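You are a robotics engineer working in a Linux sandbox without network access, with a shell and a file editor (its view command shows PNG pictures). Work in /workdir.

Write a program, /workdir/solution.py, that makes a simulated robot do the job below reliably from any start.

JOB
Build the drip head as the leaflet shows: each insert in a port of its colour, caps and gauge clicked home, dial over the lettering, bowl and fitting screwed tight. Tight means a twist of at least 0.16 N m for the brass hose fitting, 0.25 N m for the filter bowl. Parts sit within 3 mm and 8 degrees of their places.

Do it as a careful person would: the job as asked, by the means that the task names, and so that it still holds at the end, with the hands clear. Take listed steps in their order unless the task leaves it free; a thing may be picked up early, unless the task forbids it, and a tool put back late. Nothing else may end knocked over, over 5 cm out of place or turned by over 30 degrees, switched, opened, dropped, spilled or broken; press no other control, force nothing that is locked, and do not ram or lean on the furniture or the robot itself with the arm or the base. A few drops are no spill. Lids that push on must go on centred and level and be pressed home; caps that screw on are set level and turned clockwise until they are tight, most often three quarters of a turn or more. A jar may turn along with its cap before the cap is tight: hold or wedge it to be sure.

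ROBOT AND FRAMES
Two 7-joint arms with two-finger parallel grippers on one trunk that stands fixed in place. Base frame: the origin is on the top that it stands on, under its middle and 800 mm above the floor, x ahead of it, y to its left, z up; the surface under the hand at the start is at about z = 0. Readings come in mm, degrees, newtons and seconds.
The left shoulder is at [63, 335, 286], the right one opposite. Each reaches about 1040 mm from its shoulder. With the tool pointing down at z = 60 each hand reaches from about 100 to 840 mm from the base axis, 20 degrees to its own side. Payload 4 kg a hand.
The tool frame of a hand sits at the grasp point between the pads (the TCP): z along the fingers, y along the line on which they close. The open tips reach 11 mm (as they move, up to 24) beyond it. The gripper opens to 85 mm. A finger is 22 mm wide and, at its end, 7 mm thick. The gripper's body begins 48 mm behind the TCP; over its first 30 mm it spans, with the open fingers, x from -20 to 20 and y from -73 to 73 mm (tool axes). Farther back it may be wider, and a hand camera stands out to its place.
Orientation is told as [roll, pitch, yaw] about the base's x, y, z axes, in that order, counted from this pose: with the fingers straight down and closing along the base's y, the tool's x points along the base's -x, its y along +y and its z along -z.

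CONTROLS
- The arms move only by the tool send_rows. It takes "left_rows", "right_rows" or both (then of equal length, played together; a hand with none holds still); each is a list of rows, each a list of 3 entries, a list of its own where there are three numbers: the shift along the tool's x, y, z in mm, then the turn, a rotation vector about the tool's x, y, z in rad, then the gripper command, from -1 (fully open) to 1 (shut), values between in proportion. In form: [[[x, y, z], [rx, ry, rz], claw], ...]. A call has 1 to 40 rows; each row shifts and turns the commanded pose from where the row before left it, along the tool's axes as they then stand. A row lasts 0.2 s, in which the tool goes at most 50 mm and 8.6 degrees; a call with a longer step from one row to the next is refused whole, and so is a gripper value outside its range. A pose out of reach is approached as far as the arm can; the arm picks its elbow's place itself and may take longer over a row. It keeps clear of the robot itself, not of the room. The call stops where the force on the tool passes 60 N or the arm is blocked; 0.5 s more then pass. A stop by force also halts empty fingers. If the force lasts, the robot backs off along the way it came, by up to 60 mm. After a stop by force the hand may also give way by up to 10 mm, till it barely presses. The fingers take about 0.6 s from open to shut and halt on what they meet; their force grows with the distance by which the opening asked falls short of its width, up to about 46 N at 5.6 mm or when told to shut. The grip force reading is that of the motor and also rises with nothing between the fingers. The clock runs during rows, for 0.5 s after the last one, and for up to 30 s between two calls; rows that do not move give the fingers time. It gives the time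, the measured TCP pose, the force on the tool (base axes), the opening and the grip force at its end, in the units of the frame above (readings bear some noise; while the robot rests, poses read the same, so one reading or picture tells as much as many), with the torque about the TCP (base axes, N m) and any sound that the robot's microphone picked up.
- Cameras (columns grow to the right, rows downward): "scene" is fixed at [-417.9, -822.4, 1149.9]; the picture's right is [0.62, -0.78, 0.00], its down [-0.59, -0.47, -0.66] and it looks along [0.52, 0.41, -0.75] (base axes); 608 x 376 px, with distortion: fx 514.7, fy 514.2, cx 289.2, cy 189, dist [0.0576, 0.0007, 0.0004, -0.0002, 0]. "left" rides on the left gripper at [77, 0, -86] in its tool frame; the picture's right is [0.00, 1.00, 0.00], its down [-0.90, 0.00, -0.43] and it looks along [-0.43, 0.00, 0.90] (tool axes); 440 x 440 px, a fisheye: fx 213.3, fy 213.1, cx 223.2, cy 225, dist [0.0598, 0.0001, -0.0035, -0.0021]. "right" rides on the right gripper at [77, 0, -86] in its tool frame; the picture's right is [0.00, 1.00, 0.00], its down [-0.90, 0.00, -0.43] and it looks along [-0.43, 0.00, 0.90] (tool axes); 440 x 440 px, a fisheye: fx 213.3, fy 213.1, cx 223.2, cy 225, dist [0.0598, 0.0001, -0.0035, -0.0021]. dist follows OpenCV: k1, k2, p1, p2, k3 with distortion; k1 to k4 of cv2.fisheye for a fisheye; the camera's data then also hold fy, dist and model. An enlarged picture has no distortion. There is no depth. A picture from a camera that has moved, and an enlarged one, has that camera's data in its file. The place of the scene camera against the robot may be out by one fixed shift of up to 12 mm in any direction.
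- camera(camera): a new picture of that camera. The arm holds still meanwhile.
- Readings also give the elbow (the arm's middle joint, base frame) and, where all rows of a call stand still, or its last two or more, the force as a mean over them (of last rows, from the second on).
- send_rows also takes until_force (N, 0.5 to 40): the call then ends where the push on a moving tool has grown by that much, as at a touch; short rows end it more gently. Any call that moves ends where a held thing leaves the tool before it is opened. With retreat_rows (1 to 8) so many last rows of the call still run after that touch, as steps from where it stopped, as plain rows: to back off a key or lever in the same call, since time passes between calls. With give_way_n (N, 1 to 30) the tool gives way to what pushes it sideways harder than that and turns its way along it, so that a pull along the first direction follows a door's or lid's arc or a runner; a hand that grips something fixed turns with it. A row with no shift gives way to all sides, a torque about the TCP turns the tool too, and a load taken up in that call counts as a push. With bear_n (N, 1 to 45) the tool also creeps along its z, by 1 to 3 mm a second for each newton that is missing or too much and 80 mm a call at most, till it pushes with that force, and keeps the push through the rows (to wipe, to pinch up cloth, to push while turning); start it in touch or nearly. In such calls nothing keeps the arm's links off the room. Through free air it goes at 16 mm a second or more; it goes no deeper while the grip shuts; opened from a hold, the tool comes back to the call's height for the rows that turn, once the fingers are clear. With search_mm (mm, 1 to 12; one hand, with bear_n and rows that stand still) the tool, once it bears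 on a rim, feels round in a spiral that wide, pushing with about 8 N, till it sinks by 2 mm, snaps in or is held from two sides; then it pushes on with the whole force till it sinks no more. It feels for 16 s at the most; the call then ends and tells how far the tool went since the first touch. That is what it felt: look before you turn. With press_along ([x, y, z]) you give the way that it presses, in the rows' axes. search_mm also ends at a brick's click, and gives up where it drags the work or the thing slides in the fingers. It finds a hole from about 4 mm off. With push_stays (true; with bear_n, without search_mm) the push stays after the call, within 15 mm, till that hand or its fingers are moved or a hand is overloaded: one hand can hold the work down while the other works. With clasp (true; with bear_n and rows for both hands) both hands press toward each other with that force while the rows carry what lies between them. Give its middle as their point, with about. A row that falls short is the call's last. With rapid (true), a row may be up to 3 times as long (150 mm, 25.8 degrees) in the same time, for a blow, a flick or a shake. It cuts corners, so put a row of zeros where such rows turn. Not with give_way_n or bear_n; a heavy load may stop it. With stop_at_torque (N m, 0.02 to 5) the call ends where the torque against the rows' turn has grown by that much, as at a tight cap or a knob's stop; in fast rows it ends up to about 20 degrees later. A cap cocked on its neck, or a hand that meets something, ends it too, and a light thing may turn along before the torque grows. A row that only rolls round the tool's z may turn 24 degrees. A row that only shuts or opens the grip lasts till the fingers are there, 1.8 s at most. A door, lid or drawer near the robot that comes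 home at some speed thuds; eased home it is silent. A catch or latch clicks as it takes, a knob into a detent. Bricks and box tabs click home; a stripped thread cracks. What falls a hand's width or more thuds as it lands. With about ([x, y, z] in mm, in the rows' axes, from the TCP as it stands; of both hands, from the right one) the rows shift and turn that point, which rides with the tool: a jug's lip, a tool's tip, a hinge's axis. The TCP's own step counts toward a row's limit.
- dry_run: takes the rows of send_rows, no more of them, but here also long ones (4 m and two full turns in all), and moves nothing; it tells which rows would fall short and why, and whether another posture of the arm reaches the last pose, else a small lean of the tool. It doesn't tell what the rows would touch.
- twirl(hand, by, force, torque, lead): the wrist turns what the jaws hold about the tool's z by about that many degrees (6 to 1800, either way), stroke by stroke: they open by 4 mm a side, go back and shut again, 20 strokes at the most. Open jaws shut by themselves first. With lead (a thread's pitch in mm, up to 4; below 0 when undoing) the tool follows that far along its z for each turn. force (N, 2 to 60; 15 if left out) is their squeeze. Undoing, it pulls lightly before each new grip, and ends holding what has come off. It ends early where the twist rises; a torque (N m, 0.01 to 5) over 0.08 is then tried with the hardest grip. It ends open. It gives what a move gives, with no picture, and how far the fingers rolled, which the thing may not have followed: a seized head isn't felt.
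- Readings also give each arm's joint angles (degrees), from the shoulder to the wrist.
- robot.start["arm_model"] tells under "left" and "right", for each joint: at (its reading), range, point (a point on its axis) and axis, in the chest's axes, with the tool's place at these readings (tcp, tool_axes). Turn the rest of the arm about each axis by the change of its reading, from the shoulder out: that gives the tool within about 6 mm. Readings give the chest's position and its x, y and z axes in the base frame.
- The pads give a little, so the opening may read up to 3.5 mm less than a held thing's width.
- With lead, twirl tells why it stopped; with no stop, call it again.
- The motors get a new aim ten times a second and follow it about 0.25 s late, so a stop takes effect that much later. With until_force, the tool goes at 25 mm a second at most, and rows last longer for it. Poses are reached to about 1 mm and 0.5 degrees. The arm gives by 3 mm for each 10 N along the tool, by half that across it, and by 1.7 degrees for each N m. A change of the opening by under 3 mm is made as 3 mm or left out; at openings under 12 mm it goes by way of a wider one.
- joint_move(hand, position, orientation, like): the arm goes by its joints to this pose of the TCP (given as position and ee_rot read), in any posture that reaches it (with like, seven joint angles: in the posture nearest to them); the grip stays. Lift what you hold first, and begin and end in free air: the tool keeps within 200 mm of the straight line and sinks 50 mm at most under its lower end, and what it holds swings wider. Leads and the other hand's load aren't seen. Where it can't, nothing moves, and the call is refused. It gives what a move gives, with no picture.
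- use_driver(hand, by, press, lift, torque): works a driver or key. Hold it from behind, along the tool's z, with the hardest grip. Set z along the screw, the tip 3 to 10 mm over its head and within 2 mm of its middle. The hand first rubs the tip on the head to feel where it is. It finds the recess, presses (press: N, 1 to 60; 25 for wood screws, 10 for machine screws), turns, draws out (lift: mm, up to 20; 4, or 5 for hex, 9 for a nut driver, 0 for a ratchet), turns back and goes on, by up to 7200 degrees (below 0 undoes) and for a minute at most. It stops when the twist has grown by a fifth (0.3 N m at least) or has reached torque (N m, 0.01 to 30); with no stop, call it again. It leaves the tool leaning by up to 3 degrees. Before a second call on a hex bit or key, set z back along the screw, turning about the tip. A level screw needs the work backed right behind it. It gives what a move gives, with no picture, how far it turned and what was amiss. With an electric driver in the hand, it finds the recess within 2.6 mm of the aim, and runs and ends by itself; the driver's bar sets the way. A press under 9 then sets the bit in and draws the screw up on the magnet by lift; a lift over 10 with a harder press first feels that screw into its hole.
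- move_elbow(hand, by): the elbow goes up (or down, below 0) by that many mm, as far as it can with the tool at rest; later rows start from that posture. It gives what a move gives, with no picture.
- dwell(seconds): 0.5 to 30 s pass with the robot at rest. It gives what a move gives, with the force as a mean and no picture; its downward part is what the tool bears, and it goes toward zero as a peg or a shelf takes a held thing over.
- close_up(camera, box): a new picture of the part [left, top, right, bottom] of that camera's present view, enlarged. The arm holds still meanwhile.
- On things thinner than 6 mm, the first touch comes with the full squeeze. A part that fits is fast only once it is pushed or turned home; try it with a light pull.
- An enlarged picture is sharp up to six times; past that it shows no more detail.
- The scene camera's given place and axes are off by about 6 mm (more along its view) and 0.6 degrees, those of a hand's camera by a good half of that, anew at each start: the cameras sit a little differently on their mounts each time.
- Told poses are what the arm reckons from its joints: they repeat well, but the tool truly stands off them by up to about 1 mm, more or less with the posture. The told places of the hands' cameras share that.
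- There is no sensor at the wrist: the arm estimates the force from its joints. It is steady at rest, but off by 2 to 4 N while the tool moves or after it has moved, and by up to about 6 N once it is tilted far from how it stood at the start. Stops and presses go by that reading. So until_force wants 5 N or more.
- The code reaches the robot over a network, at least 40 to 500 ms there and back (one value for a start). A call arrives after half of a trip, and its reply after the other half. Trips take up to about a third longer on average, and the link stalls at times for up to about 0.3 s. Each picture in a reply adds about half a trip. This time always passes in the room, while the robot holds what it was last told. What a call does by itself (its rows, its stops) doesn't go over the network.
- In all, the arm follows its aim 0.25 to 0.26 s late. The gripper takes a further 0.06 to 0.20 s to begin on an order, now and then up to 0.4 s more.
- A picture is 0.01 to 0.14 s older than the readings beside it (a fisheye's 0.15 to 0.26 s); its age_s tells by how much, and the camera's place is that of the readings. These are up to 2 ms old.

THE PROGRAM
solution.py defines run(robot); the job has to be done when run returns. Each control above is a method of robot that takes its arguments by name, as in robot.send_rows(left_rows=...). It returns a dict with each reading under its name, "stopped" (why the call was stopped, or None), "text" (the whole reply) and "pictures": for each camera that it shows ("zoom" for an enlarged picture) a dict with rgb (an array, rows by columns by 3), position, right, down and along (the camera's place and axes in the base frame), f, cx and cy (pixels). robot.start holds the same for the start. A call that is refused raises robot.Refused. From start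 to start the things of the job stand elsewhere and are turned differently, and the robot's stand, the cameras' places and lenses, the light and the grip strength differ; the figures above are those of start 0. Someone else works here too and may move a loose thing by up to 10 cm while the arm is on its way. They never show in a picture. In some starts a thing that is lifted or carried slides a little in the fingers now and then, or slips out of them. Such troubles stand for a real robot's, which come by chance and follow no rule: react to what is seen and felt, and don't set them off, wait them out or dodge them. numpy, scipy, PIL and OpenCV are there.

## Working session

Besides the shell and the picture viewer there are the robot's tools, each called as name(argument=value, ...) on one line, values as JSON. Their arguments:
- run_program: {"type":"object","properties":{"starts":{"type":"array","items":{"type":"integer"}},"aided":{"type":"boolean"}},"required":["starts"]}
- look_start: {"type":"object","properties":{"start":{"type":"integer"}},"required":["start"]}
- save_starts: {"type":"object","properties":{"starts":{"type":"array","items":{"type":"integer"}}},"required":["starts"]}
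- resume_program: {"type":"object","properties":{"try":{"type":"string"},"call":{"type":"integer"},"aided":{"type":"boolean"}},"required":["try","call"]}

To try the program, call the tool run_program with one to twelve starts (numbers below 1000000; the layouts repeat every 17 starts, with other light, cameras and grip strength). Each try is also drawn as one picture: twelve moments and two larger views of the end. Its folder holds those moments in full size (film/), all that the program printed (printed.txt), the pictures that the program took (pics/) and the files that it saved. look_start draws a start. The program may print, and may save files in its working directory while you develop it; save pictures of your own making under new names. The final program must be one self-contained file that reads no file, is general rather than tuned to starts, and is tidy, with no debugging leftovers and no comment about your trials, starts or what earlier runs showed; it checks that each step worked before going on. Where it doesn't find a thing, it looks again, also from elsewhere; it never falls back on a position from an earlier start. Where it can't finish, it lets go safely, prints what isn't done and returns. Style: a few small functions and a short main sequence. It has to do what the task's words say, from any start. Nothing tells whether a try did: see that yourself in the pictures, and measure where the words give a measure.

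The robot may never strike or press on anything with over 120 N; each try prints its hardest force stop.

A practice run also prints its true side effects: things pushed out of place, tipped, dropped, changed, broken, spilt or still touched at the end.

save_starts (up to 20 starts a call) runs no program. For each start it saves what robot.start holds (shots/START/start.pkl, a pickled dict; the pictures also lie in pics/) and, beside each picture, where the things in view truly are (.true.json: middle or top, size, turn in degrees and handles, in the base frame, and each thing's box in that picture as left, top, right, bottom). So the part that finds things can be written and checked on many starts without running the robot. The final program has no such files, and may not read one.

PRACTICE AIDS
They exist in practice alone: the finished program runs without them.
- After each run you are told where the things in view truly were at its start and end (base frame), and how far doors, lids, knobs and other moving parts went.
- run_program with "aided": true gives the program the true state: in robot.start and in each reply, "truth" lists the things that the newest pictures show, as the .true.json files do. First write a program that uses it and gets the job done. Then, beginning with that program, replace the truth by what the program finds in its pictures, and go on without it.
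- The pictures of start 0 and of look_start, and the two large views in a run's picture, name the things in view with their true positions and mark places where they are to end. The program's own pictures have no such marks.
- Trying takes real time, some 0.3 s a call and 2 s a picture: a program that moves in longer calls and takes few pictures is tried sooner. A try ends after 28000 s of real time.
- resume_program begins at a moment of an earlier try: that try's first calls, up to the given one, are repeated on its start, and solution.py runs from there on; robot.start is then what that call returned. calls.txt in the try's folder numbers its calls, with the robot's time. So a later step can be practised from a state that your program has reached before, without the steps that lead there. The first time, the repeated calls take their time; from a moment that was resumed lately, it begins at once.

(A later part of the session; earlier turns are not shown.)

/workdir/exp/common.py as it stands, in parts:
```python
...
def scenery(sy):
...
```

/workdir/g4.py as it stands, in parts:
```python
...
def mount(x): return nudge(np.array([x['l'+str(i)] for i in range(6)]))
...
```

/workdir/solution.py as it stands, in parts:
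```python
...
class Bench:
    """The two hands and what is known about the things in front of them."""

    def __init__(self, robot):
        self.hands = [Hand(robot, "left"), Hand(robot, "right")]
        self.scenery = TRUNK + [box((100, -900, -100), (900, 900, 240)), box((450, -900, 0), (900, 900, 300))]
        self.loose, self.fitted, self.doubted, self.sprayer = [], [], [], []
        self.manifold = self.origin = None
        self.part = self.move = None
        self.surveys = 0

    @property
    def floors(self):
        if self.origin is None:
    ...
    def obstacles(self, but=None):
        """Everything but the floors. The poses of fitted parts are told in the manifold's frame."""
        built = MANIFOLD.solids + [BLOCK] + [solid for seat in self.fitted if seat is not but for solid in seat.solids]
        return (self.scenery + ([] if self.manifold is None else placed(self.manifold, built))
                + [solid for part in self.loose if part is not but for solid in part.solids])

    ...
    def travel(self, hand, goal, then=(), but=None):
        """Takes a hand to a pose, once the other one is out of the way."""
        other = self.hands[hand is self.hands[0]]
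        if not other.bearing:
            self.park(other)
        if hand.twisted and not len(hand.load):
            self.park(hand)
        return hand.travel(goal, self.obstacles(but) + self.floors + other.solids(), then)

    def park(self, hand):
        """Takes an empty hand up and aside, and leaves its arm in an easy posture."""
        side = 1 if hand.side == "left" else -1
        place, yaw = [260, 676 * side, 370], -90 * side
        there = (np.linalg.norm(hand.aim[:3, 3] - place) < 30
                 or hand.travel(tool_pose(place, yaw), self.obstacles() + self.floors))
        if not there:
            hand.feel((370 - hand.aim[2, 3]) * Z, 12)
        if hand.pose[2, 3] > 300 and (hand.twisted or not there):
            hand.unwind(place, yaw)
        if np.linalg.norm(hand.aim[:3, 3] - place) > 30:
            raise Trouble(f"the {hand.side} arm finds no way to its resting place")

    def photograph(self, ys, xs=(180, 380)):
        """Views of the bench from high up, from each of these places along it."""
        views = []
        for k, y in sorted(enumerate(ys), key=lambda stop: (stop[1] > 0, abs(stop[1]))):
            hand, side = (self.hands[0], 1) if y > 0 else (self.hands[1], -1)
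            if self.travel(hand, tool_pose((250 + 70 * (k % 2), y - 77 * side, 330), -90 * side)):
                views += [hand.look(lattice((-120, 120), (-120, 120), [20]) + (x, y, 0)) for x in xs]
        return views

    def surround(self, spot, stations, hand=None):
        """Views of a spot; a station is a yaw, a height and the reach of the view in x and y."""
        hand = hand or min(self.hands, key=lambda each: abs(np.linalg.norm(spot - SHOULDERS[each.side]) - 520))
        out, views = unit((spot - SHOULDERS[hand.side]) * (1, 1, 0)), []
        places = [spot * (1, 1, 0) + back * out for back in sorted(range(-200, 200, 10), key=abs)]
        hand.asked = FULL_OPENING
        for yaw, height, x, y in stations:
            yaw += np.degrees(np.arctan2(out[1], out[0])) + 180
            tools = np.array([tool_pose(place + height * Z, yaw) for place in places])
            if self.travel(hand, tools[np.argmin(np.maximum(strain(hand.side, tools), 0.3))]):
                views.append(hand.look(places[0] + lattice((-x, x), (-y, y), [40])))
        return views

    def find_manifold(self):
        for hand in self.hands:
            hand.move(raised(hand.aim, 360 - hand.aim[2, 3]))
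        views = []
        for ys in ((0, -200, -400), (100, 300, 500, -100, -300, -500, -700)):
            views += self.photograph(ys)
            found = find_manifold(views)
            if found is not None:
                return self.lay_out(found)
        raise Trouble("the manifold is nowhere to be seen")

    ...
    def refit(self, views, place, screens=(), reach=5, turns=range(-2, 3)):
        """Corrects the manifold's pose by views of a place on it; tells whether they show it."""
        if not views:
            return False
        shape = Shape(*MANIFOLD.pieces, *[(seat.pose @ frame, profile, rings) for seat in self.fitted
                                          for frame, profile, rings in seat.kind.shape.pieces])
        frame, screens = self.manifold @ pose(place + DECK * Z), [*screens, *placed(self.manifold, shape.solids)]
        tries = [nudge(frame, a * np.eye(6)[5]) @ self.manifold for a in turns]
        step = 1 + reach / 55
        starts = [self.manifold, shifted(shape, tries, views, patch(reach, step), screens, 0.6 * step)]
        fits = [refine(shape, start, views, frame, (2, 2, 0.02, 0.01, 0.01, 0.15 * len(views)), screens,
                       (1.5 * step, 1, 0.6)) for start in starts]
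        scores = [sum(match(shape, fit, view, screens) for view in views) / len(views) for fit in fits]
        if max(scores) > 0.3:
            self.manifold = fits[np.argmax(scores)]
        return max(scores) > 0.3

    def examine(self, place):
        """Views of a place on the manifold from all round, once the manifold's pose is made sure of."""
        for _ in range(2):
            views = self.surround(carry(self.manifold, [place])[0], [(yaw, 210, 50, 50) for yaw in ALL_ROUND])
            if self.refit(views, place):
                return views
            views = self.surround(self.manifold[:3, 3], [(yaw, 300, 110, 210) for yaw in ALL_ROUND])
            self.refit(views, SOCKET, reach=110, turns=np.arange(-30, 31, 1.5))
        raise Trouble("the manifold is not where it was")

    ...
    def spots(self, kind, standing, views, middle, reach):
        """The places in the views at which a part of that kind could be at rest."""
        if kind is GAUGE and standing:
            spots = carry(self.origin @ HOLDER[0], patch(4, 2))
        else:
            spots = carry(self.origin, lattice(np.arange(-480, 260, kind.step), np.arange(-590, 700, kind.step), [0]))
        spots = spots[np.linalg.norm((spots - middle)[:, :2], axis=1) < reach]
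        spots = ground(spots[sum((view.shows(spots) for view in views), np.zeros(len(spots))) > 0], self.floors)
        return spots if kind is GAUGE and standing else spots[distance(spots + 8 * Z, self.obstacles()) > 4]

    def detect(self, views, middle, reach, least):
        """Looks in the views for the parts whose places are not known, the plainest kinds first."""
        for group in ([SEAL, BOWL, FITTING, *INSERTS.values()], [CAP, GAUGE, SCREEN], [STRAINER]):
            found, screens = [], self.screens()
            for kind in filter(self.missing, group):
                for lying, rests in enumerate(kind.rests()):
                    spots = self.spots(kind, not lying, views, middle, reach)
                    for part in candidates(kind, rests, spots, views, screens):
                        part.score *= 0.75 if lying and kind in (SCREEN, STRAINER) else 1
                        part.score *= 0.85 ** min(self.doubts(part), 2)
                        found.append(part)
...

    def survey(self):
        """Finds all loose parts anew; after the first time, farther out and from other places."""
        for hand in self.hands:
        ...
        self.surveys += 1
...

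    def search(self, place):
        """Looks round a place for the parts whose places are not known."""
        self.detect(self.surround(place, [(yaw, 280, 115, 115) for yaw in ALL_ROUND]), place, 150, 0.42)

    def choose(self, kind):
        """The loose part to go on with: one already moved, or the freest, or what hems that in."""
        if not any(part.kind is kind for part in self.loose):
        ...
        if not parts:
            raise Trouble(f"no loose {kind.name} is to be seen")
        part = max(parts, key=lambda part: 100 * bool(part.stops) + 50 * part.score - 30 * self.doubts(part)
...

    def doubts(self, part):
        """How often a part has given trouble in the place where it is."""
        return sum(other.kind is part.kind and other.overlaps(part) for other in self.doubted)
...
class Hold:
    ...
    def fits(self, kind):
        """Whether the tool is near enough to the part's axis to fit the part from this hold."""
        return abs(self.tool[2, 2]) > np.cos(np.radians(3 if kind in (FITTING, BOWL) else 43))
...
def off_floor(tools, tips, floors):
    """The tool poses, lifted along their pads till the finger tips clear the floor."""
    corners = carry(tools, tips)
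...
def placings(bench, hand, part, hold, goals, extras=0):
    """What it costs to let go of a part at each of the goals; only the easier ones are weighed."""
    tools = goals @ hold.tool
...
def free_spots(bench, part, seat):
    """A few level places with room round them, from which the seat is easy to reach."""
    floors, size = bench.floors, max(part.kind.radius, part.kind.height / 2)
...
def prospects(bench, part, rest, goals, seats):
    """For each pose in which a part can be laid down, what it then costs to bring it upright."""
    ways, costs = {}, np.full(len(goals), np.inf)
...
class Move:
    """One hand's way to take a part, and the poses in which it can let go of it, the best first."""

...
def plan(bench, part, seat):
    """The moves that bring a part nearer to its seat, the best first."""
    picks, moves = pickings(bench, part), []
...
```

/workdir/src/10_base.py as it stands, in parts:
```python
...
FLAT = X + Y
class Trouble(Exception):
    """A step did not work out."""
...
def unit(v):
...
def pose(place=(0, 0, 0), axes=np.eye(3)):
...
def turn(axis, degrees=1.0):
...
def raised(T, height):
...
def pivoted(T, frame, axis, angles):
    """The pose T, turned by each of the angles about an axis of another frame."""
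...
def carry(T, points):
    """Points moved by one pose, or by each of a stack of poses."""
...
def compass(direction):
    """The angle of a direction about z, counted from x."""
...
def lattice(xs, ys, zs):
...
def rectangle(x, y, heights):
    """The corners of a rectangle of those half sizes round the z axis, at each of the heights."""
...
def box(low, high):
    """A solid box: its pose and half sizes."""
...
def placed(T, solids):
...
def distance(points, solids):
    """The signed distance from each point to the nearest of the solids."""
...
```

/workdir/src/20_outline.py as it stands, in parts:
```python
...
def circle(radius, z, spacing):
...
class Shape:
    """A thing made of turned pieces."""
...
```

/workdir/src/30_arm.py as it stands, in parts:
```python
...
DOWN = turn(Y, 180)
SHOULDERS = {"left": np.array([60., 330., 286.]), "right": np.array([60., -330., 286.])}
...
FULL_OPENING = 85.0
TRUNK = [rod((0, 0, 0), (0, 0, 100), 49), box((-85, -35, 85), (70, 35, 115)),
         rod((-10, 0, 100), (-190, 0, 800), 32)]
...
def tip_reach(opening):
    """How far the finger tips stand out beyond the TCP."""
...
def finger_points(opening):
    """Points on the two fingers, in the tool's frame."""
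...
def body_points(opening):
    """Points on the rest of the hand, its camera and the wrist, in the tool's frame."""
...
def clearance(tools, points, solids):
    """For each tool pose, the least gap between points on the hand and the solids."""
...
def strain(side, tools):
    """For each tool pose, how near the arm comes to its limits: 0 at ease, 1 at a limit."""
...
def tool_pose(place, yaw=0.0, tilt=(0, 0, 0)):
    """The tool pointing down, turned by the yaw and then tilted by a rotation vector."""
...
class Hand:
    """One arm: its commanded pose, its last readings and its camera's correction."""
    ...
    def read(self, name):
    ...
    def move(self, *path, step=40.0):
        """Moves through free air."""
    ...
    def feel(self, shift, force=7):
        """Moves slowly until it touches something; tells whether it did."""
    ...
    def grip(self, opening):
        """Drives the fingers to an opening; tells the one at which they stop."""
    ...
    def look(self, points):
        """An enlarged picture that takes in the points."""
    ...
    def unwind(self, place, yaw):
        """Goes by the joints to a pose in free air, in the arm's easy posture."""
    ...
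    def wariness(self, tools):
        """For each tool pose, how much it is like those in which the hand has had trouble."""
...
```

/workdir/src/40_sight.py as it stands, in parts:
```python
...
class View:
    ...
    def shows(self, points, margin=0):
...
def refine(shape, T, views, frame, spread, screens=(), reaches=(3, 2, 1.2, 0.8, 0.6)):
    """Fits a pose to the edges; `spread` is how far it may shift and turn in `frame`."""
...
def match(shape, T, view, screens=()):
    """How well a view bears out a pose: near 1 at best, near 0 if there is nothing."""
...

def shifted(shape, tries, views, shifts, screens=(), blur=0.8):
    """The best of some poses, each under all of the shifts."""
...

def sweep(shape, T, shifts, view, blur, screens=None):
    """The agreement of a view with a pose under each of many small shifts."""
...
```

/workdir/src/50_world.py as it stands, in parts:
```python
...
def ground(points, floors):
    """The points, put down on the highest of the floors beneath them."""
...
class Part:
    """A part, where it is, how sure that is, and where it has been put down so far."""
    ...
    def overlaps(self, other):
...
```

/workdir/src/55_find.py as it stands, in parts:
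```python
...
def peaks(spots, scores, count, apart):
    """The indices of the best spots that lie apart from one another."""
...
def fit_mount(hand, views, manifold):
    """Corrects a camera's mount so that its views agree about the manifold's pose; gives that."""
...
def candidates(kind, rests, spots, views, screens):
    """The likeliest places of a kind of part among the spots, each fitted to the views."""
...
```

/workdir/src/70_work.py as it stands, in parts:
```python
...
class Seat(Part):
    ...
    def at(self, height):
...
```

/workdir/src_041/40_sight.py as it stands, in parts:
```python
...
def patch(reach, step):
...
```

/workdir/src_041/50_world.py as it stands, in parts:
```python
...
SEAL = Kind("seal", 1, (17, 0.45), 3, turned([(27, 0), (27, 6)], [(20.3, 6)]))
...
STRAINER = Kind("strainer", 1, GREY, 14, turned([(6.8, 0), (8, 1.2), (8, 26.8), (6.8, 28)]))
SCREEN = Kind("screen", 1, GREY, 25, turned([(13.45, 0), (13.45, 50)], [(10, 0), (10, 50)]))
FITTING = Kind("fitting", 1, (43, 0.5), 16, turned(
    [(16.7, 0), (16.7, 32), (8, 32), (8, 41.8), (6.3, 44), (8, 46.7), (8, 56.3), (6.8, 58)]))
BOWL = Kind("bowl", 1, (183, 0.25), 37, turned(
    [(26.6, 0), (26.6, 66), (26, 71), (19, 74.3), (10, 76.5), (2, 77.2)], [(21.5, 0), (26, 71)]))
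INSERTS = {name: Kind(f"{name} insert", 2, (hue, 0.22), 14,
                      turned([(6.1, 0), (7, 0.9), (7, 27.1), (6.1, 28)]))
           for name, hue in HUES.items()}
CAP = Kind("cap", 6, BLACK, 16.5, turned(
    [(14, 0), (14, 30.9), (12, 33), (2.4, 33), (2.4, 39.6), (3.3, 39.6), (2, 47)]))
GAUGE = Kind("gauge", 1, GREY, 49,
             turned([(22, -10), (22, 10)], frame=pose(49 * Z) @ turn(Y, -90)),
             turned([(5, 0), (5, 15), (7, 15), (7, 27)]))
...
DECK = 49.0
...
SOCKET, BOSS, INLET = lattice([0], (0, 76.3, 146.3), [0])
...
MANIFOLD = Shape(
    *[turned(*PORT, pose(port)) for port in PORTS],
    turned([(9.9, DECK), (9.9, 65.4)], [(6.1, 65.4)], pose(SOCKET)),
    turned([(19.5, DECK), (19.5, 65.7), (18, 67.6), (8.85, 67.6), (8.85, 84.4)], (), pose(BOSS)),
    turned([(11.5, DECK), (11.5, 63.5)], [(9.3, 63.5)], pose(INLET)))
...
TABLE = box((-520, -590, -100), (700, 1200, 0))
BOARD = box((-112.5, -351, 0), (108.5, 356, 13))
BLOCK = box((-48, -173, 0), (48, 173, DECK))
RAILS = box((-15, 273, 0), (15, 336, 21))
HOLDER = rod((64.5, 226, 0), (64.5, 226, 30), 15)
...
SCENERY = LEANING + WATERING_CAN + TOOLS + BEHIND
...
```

```bash
cd /workdir && python3 - <<'EOF'
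s=open('src/40_sight.py').read()
a=s.index('def shifted('); b=s.index('def sweep(')
open('src/40_sight.py','w').write(s[:a]+s[b:].rstrip('\n')+'\n\n\n'+s[a:b].rstrip('\n')+'\n')
EOF
cat > src/60_bench.py <<'EOF'


# ---------------------------------------------------------------- what the robot knows

ALL_ROUND = (135, 45, -45, -135)
UNEXPLORED = [box((100, -900, -100), (900, 900, 240)), box((450, -900, 0), (900, 900, 300))]


def all_round(height, x, y):
    return [(yaw, height, x, y) for yaw in ALL_ROUND]


class Bench:
    """The two hands and what is known about the things in front of them.

    `origin` is the manifold's pose at the start. The poses of fitted parts are told in the
    manifold's frame. `part` and `move` are those under way.
    """

    def __init__(self, robot):
        self.hands = [Hand(robot, "left"), Hand(robot, "right")]
        self.scenery = TRUNK + UNEXPLORED
        self.loose, self.fitted, self.doubted, self.sprayer = [], [], [], []
        self.manifold = self.origin = self.part = self.move = None
        self.surveys = 0

    @property
    def floors(self):
        if self.origin is None:
            return []
        return placed(self.origin, [TABLE, BOARD, RAILS]) + placed(self.manifold, [BLOCK])

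    def obstacles(self, but=None):
        """Everything but the floors."""
        def solids(parts):
            return [solid for part in parts if part is not but for solid in part.solids]

        if self.manifold is None:
            return self.scenery
        built = placed(self.manifold, MANIFOLD.solids + [BLOCK] + solids(self.fitted))
        return self.scenery + built + solids(self.loose)

    def screens(self, but=None):
        """What can hide a part from a camera: not the holder, through which the gauge shows."""
        return [solid for solid in self.obstacles(but) if solid is not self.scenery[-1]]

    def travel(self, hand, goal, then=(), but=None):
        """Takes a hand to a pose, once the other one is out of the way."""
        other = self.hands[hand is self.hands[0]]
        if not other.bearing:
            self.park(other)
        if hand.twisted and not len(hand.load):
            self.park(hand)
        return hand.travel(goal, self.obstacles(but) + self.floors + other.solids(), then)

    def park(self, hand):
        """Takes an empty hand up and aside, and leaves its arm in an easy posture."""
        side = 1 if hand.side == "left" else -1
        place, yaw = [260, 676 * side, 370], -90 * side
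        there = (norm(hand.aim[:3, 3] - place) < 30
                 or hand.travel(tool_pose(place, yaw), self.obstacles() + self.floors))
        if not there:
            hand.feel((370 - hand.aim[2, 3]) * Z, 12)
        if hand.pose[2, 3] > 300 and (hand.twisted or not there):
            hand.unwind(place, yaw)
        if norm(hand.aim[:3, 3] - place) > 30:
            raise Trouble(f"the {hand.side} arm finds no way to its resting place")

    def photograph(self, ys, xs=(180, 380)):
        """Views of the bench from high up, from each of these places along it."""
        views = []
        for k, y in sorted(enumerate(ys), key=lambda stop: (stop[1] > 0, abs(stop[1]))):
            hand, side = (self.hands[0], 1) if y > 0 else (self.hands[1], -1)
            if self.travel(hand, tool_pose((250 + 70 * (k % 2), y - 77 * side, 330), -90 * side)):
                views += [hand.look(rectangle(120, 120, [20]) + (x, y, 0)) for x in xs]
        return views

    def surround(self, spot, stations, hand=None):
        """Views of a spot; a station is a yaw, a height and the reach of the view in x and y."""
        hand = hand or min(self.hands, key=lambda h: abs(norm(spot - SHOULDERS[h.side]) - 520))
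        out, views = unit((spot - SHOULDERS[hand.side]) * FLAT), []
        places = [spot * FLAT + back * out for back in sorted(range(-200, 200, 10), key=abs)]
        hand.asked = FULL_OPENING
        for yaw, height, x, y in stations:
            tools = np.array([tool_pose(p + height * Z, yaw + compass(-out)) for p in places])
            if self.travel(hand, tools[np.argmin(np.maximum(strain(hand.side, tools), 0.3))]):
                views.append(hand.look(places[0] + rectangle(x, y, [40])))
        return views

    def find_manifold(self):
        for hand in self.hands:
            hand.move(raised(hand.aim, 360 - hand.aim[2, 3]))
        views = []
        for ys in ((0, -200, -400), (100, 300, 500, -100, -300, -500, -700)):
            views += self.photograph(ys)
            found = find_manifold(views)
            if found is not None:
                return self.lay_out(found)
        raise Trouble("the manifold is nowhere to be seen")

    def lay_out(self, manifold):
        self.manifold = self.origin = manifold
        self.scenery = TRUNK + self.sprayer + placed(manifold, SCENERY + [HOLDER])

    def find_sprayer(self):
        place = carry(self.origin @ BOARD[0], [(0, -BOARD[1][1] - 70, 0)])[0] * FLAT
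        self.sprayer = find_sprayer(self.surround(place, all_round(330, 130, 130)), place)
        self.lay_out(self.origin)

    def calibrate(self):
        """Looks at the manifold from all round, near and far, to correct each camera's mount."""
        line, fits = carry(self.manifold, lattice([0], range(-60, 160, 10), [0])), []
        stations = all_round(150, 45, 95) + [(yaw, 310, 45, 140) for yaw in (-60, 60)]
        for hand in self.hands[::-1]:
            spot = line[np.argmin(np.maximum(norm(line - SHOULDERS[hand.side], axis=1), 690))]
            fits.append(fit_mount(hand, self.surround(spot, stations, hand), self.manifold))
        self.lay_out(fits[0])

    def refit(self, views, place, screens=(), reach=5, turns=range(-2, 3)):
        """Corrects the manifold's pose by views of a place on it; tells whether they show it."""
        if not views:
            return False
        shape = Shape(*MANIFOLD.pieces, *[(seat.pose @ frame, *rest) for seat in self.fitted
                                          for frame, *rest in seat.kind.shape.pieces])
        frame, step = self.manifold @ pose(place + DECK * Z), 1 + reach / 55
        screens = [*screens, *placed(self.manifold, shape.solids)]
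        tries = pivoted(self.manifold, frame, Z, turns)
        moved = shifted(shape, tries, views, patch(reach, step), screens, 0.6 * step)
        spread = 2, 2, 0.02, 0.01, 0.01, 0.15 * len(views)
        fits = [refine(shape, start, views, frame, spread, screens, (1.5 * step, 1, 0.6))
                for start in (self.manifold, moved)]
        scores = [np.mean([match(shape, fit, view, screens) for view in views]) for fit in fits]
        if max(scores) > 0.3:
            self.manifold = fits[np.argmax(scores)]
        return max(scores) > 0.3

    def examine(self, place):
        """Views of a place on the manifold from all round; follows the manifold if it has moved."""
        for _ in range(2):
            views = self.surround(carry(self.manifold, [place])[0], all_round(210, 50, 50))
            if self.refit(views, place):
                return views
            views = self.surround(self.manifold[:3, 3], all_round(300, 110, 210))
            self.refit(views, SOCKET, reach=110, turns=np.arange(-30, 31, 1.5))
        raise Trouble("the manifold is not where it was")

    def missing(self, kind):
        return kind.count - sum(part.kind is kind for part in self.loose + self.fitted)

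    def doubts(self, part):
        """How often a part has given trouble in the place where it is."""
        return sum(other.kind is part.kind and other.overlaps(part) for other in self.doubted)

    def spots(self, kind, standing, views, middle, reach):
        """The places in the views at which a part of that kind could be at rest."""
        holstered = kind is GAUGE and standing
        if holstered:
            spots = carry(self.origin @ HOLDER[0], patch(4, 2))
        else:
            xs, ys = np.arange(-480, 260, kind.step), np.arange(-590, 700, kind.step)
            spots = carry(self.origin, lattice(xs, ys, [0]))
        spots = spots[norm((spots - middle) * FLAT, axis=1) < reach]
        shown = sum((view.shows(spots) for view in views), np.zeros(len(spots)))
        spots = ground(spots[shown > 0], self.floors)
        return spots if holstered else spots[distance(spots + 8 * Z, self.obstacles()) > 4]

    def has_room(self, part):
        """Whether a part could be there, for all that is known of other things."""
        gap = distance(part.centre, self.obstacles())
        free = part.kind is SEAL or gap > min(part.kind.radius / 2, 8)
        return free and not any(map(part.overlaps, self.loose))

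    def detect(self, views, middle, reach, least):
        """Looks in the views for the parts whose places are not known, the plainest kinds first."""
        for group in ([SEAL, BOWL, FITTING, *INSERTS.values()], [CAP, GAUGE, SCREEN], [STRAINER]):
            found, screens = [], self.screens()
            for kind in filter(self.missing, group):
                for lying, rests in enumerate(kind.rests()):
                    spots = self.spots(kind, not lying, views, middle, reach)
                    for part in candidates(kind, rests, spots, views, screens):
                        part.score *= 0.75 if lying and kind in (SCREEN, STRAINER) else 1
                        part.score *= 0.85 ** min(self.doubts(part), 2)
                        found.append(part)
            for part in sorted(found, key=lambda part: -part.score):
                if part.score > least and self.missing(part.kind) and self.has_room(part):
                    self.loose.append(part)

    def survey(self):
        """Finds all loose parts anew; after the first time, farther out and from other places."""
        for hand in self.hands:
            hand.grip(FULL_OPENING)
        far, xs = (550, (-20, 180, 380)) if self.surveys else (450, (180, 380))
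        ys = self.origin[1, 3] + np.arange(-far, far + 1, 100) + (0, 50, -25, 25)[self.surveys % 4]
        views = self.photograph(ys, xs)
        self.surveys += 1
        self.loose = []
        self.detect(views, self.origin[:3, 3], far + 110, 0.25)
        return views

    def search(self, place):
        """Looks round a place for the parts whose places are not known."""
        self.detect(self.surround(place, all_round(280, 115, 115)), place, 150, 0.42)

    def choose(self, kind):
        """The loose part to go on with: one already moved, or the freest, or what hems that in."""
        def merit(part):
            room = min(distance(part.centre, self.obstacles(part)), 50)
            return 100 * bool(part.stops) + 50 * part.score - 30 * self.doubts(part) + room

        if not any(part.kind is kind for part in self.loose):
            self.survey()
        part = max((part for part in self.loose if part.kind is kind), key=merit, default=None)
        if not part:
            raise Trouble(f"no loose {kind.name} is to be seen")
        close = [other for other in self.loose if self.doubts(part) > self.doubts(other) + 1
                 and distance(part.centre, other.solids) < kind.radius + 40]
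        return (close + [part])[0]
EOF
cat > src/65_plan.py <<'EOF'


# ---------------------------------------------------------------- choosing how to move a part

HOVER = 70
HEADINGS = range(0, 360, 15)


class Hold:
    """The tool's pose in a part's frame, the width between the pads, and the room on the way in."""

    def __init__(self, tool, width, room, cost):
        self.tool, self.width, self.room, self.cost = tool, width, room, cost

    def fits(self, kind):
        """Whether the tool is near enough to the part's axis to fit the part from this hold."""
        return abs(self.tool[2, 2]) > np.cos(np.radians(3 if kind in (FITTING, BOWL) else 43))


class Move:
    """One hand's way to take a part, and the poses in which it can let go of it, the best first."""

    def __init__(self, hand, hold, purpose, goals, costs):
        self.hand, self.hold, self.purpose, self.cost = hand, hold, purpose, costs.min()
        self.goals = goals[np.argsort(costs)[:np.isfinite(costs).sum()]]
        self.source = self.grasp = None


def upright(tools):
    return (tools[..., 2, 2] < -0.45) & (abs(tools[..., 2, 1]) < 0.4)


def off_floor(tools, tips, floors):
    """The tool poses, lifted along their pads till the finger tips clear the floor."""
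    points = carry(tools, tips)
    depths = ground(points.reshape(-1, 3), floors).reshape(points.shape) - points
    up = Z - tools[0, :3, 1] * tools[0, 2, 1]
    return [pose(up / up[2] * max(0, depth + 1.5)) @ tool
            for tool, depth in zip(tools, depths[..., 2].max(1))]


def looseness(line):
    """How poor a hold is whose line of touch has these points, 1 mm apart, told from the tips."""
    x, _, depth = -line.T
    length = np.sum((abs(x) < 10.5) & (depth > 0.5))
    if length < 5 or depth[abs(x) < 20].max() > 38:
        return np.inf
    return max(0, 2 - length / 10, 5 - length / 2) + abs(x.mean()) / 20


def bar_holds(part, bar, headings, offsets, floors):
    """The ways to take a part across one of its bars, each as deep as the floor allows."""
    frame, half, width = part.pose @ bar[0], *bar[1:]
    line, tip = carry(frame, np.arange(0.5 - half, half)[:, None] * Z), tip_reach(width)
    tips = np.vstack([rectangle(11, width / 2 + out, [tip]) for out in (0, 14)])
    places = frame @ np.array([pose(offset) for offset in offsets])
    rooms = [room for room in (7, 3.5) if width + 2 * room < FULL_OPENING]
    for (heading, extra), lean in itertools.product(headings, range(0, 360, 10)):
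        centred = turn(Z, heading) @ turn(Y, lean) @ DOWN @ pose((10 - tip) * Z)
        for tool in off_floor(places @ centred, tips, floors) if upright(frame @ centred) else ():
            cost = looseness(carry(inv(tool), line) - tip * Z) + extra
            if cost < np.inf:
                yield from (Hold(inv(part.pose) @ tool, width, room, cost) for room in rooms)


def holds(part, floors, makeshift=False):
    """The ways to take a part across its main bar or, as a makeshift, across its other ones."""
    main, *others = part.kind.bars
    if part.kind is SEAL:
        leans = (-21, -14, 14, 21) if makeshift else (0, -7, 7)
        for yaw, lean in itertools.product(HEADINGS, leans):
            tool = tool_pose((0, 0, 0), yaw) @ turn(Y, lean) @ pose(-tip_reach(46) * Z)
            yield Hold(tool, 26, 19, abs(lean) / 10)
    elif makeshift:
        skews = [(end + skew, 1 + abs(skew) / 4) for end in (0, 180) for skew in range(-24, 25, 12)]
        for bar in others:
            yield from bar_holds(part, bar, skews, patch(12, 3)[:, [0, 2, 1]], floors)
    else:
        offsets = np.linspace(-main[1] * Z, main[1] * Z, 7)
        yield from bar_holds(part, main, [(heading, 0) for heading in HEADINGS], offsets, floors)


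def effort(hand, tools):
    """For each tool pose, how awkward it is for an arm; infinite if it is out of the question."""
    stages = tools, tools @ pose(-HOVER * Z), raised(tools, 60)
    load = np.max([strain(hand.side, stage) for stage in stages], axis=0)
    cost = 2 * load ** 2 + 2 * (1 + tools[:, 2, 2]) + 2 * abs(tools[:, 2, 1])
    return np.where((load < 1) & upright(tools), cost, np.inf)


def risk(tools, width, room, obstacles, floors, own=()):
    """For each tool pose, how near the hand comes to things as it opens or shuts and leaves."""
    opening = width + 2 * room
    opened, body = finger_points(opening), body_points(opening)
    fingers = np.vstack([finger_points(width), opened, opened - 35 * Z])
    body = np.vstack([body, body[::2] - HOVER * Z])
    near = np.minimum(clearance(tools, fingers, obstacles), clearance(tools, opened, own))
    near[clearance(tools, finger_points(opening + 3), floors) < 0.2] = -1
    far = np.minimum(clearance(tools, body, obstacles + floors),
                     clearance(raised(tools, 50), body[::2], obstacles))
    costs = 4 * np.exp(-near.clip(0) / 3) + 3 * np.exp(-far.clip(0) / 10)
    return np.where((near > -1) & (far > 3), costs + (near < 1) * (20 - 4 * near), np.inf)


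def pickings(bench, part, makeshift=False):
    """The costs, hands and holds with which a part can be taken, the cheapest first."""
    options, found = list(holds(part, bench.floors, makeshift)), []
    for width, room in {(hold.width, hold.room) for hold in options}:
        alike = [hold for hold in options if (hold.width, hold.room) == (width, room)]
        tools = part.pose @ np.array([hold.tool for hold in alike])
        costs = risk(tools, width, room, bench.obstacles(part), bench.floors, part.solids)
        costs += [hold.cost for hold in alike] + np.clip(-3 * tools[:, 2, 0] - 1, 0, 1)
        for hand in bench.hands:
            far = norm(hand.aim[:3, 3] - part.centre) > 400
            totals = costs + effort(hand, tools) + hand.wariness(tools) + 0.3 * far
            found += [(total, hand, hold) for total, hold in zip(totals, alike) if total < np.inf]
    hard = bench.doubts(part) or all(total > 6 for total, _, _ in found)
    if not makeshift and (hard or part.kind is GAUGE and not part.stands):
        found += pickings(bench, part, True)
    return sorted(found, key=lambda option: option[0])


def placings(bench, hand, part, hold, goals, extras=0):
    """What it costs to let go of a part at each of the goals; only the easier ones are weighed."""
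    tools = goals @ hold.tool
    costs = effort(hand, tools) + extras
    easy = np.argsort(costs)[:min(np.isfinite(costs).sum(), 60)]
    risks = np.full(len(goals), np.inf)
    if len(easy):
        risks[easy] = risk(tools[easy], hold.width, hold.room, bench.obstacles(part), bench.floors)
    return costs + risks


def plumb_effort(bench, kind, spots, seat):
    """For each spot, how awkward it is for the better arm to point down there and at the seat."""
    places = np.array([pose(spot + kind.middle * Z) for spot in [*spots, seat]])
    efforts = np.min([[effort(hand, places @ turn(Z, yaw) @ DOWN) for hand in bench.hands]
                      for yaw in ALL_ROUND], axis=0)
    return (efforts[:, :-1] + efforts[:, -1:]).min(0).clip(0, 8)


def free_spots(bench, part, seat):
    """A few level places with room round them, from which the seat is easy to reach."""
    floors, obstacles = bench.floors, bench.obstacles(part)
    board, rails = placed(bench.origin, [BOARD, RAILS])
    size = max(part.kind.radius, part.kind.height / 2)
    spots = carry(bench.origin, lattice(range(-210, 100, 10), range(-450, 450, 15), [0]))
    spots, rim = ground(spots, floors), circle(size + 4, 0, size / 2)[0]
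    level = np.all([ground(spots + point, floors)[:, 2] == spots[:, 2] for point in rim], axis=0)
    spots = spots[level & (spots[:, 2] < 20)]
    room = distance(spots + 15 * Z, obstacles + [rails])
    room = np.where(spots[:, 2] > 1, room, np.minimum(room, distance(spots, [board]))) - size
    headroom = np.min([distance(spots + height * Z, obstacles) for height in (180, 260)], axis=0)
    way = norm(spots - part.centre, axis=1) + norm(spots - seat, axis=1)
    merits = 400 + np.minimum(room, 50) + np.minimum(headroom, 110) - way / 8
    merits -= 15 * plumb_effort(bench, part.kind, spots, seat)
    return spots[peaks(spots, (room > 22) * merits, 6, 70)]


def prospects(bench, part, rest, goals, seats):
    """For each pose in which a part can be laid down, what it then costs to bring it upright."""
    ways, costs = {}, np.full(len(goals), np.inf)
    for hold in sorted(holds(Part(part.kind, rest), [TABLE]), key=lambda hold: hold.cost):
        useful = hold.fits(GAUGE) if part.kind is GAUGE else True
        if useful and upright(hold.tool) and abs((rest @ hold.tool)[2, 1]) < 0.1:
            ways.setdefault(tuple(hold.tool[:3, :3].round(1).ravel()), hold)
    for hand, hold in itertools.product(bench.hands, ways.values()):
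        then = placings(bench, hand, part, hold, seats).min() if part.kind is GAUGE else 0
        costs = np.minimum(costs, placings(bench, hand, part, hold, goals, then))
    return costs


def destinations(bench, part, seat):
    """Where a part may go next, with what that costs later: into its seat, on its foot or side."""
    def detour(goals):
        places = goals[:, :3, 3]
        way = norm(places - part.centre, axis=1) + norm(places - place[:3, 3], axis=1)
        again = sum(4 + 3 * (norm((places - stop) * FLAT, axis=1) < 60) for stop in part.stops)
        return way / 400 + again

    kind, place = part.kind, bench.manifold @ seat.at(seat.release)
    turns = np.array([turn(Z, heading) @ end for heading in HEADINGS for end in kind.ends])
    seats = place @ (turns[:1] if kind is GAUGE else turns)
    if kind is seat.kind:
        yield "seat", seats, 0
    spots = free_spots(bench, part, place[:3, 3])
    if not len(spots):
        return
    if kind is not GAUGE:
        goals = np.concatenate([pose(spot) @ turns for spot in spots])
        later = plumb_effort(bench, kind, spots, place[:3, 3]).repeat(len(turns))
        yield "stand", goals, 5 + detour(goals) + later
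    for roll in (0, 180) if kind is GAUGE else () if part.stands else (0,):
        rest = kind.lying(0) @ turn(Z, roll)
        goals = np.array([pose(spot) @ turn(Z, yaw) @ rest for spot in spots for yaw in HEADINGS])
        later = np.minimum(prospects(bench, part, rest, goals, seats), 15)
        yield "lay", goals, 9 + len(part.stops) + detour(goals) + later


def plan(bench, part, seat):
    """The moves that bring a part nearer to its seat, the best first."""
    def settled(bound):
        return len(moves) > 20 and min(move.cost for move in moves) < bound

    picks, moves = pickings(bench, part), []
    marks = [(0, 0, 0), (0, 0, 30), (30 * (part.kind is GAUGE), 0, 0)]
    for purpose, goals, extras in destinations(bench, part, seat):
        known = {}
        for cost, hand, hold in picks:
            if settled(cost + np.min(extras)):
                break
            if purpose != "seat" or hold.fits(part.kind):
                key = hand, *np.round(carry(inv(hold.tool), marks).ravel() / 2)
                if key not in known:
                    known[key] = placings(bench, hand, part, hold, goals, extras)
                if known[key].min() < np.inf:
                    moves.append(Move(hand, hold, purpose, goals, cost + known[key]))
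        if settled(np.min(extras) + 5):
            break
    return sorted(moves, key=lambda move: move.cost)
EOF
awk 'length>100 {print FILENAME":"FNR": "$0}' src/[1-6]*.py | cut -c5-
```

```text
55_find.py:138:     T = shifted(kind.shape, pivoted(T, pose(part.centre), Z, turns), views, patch(reach, 1), screens)
```

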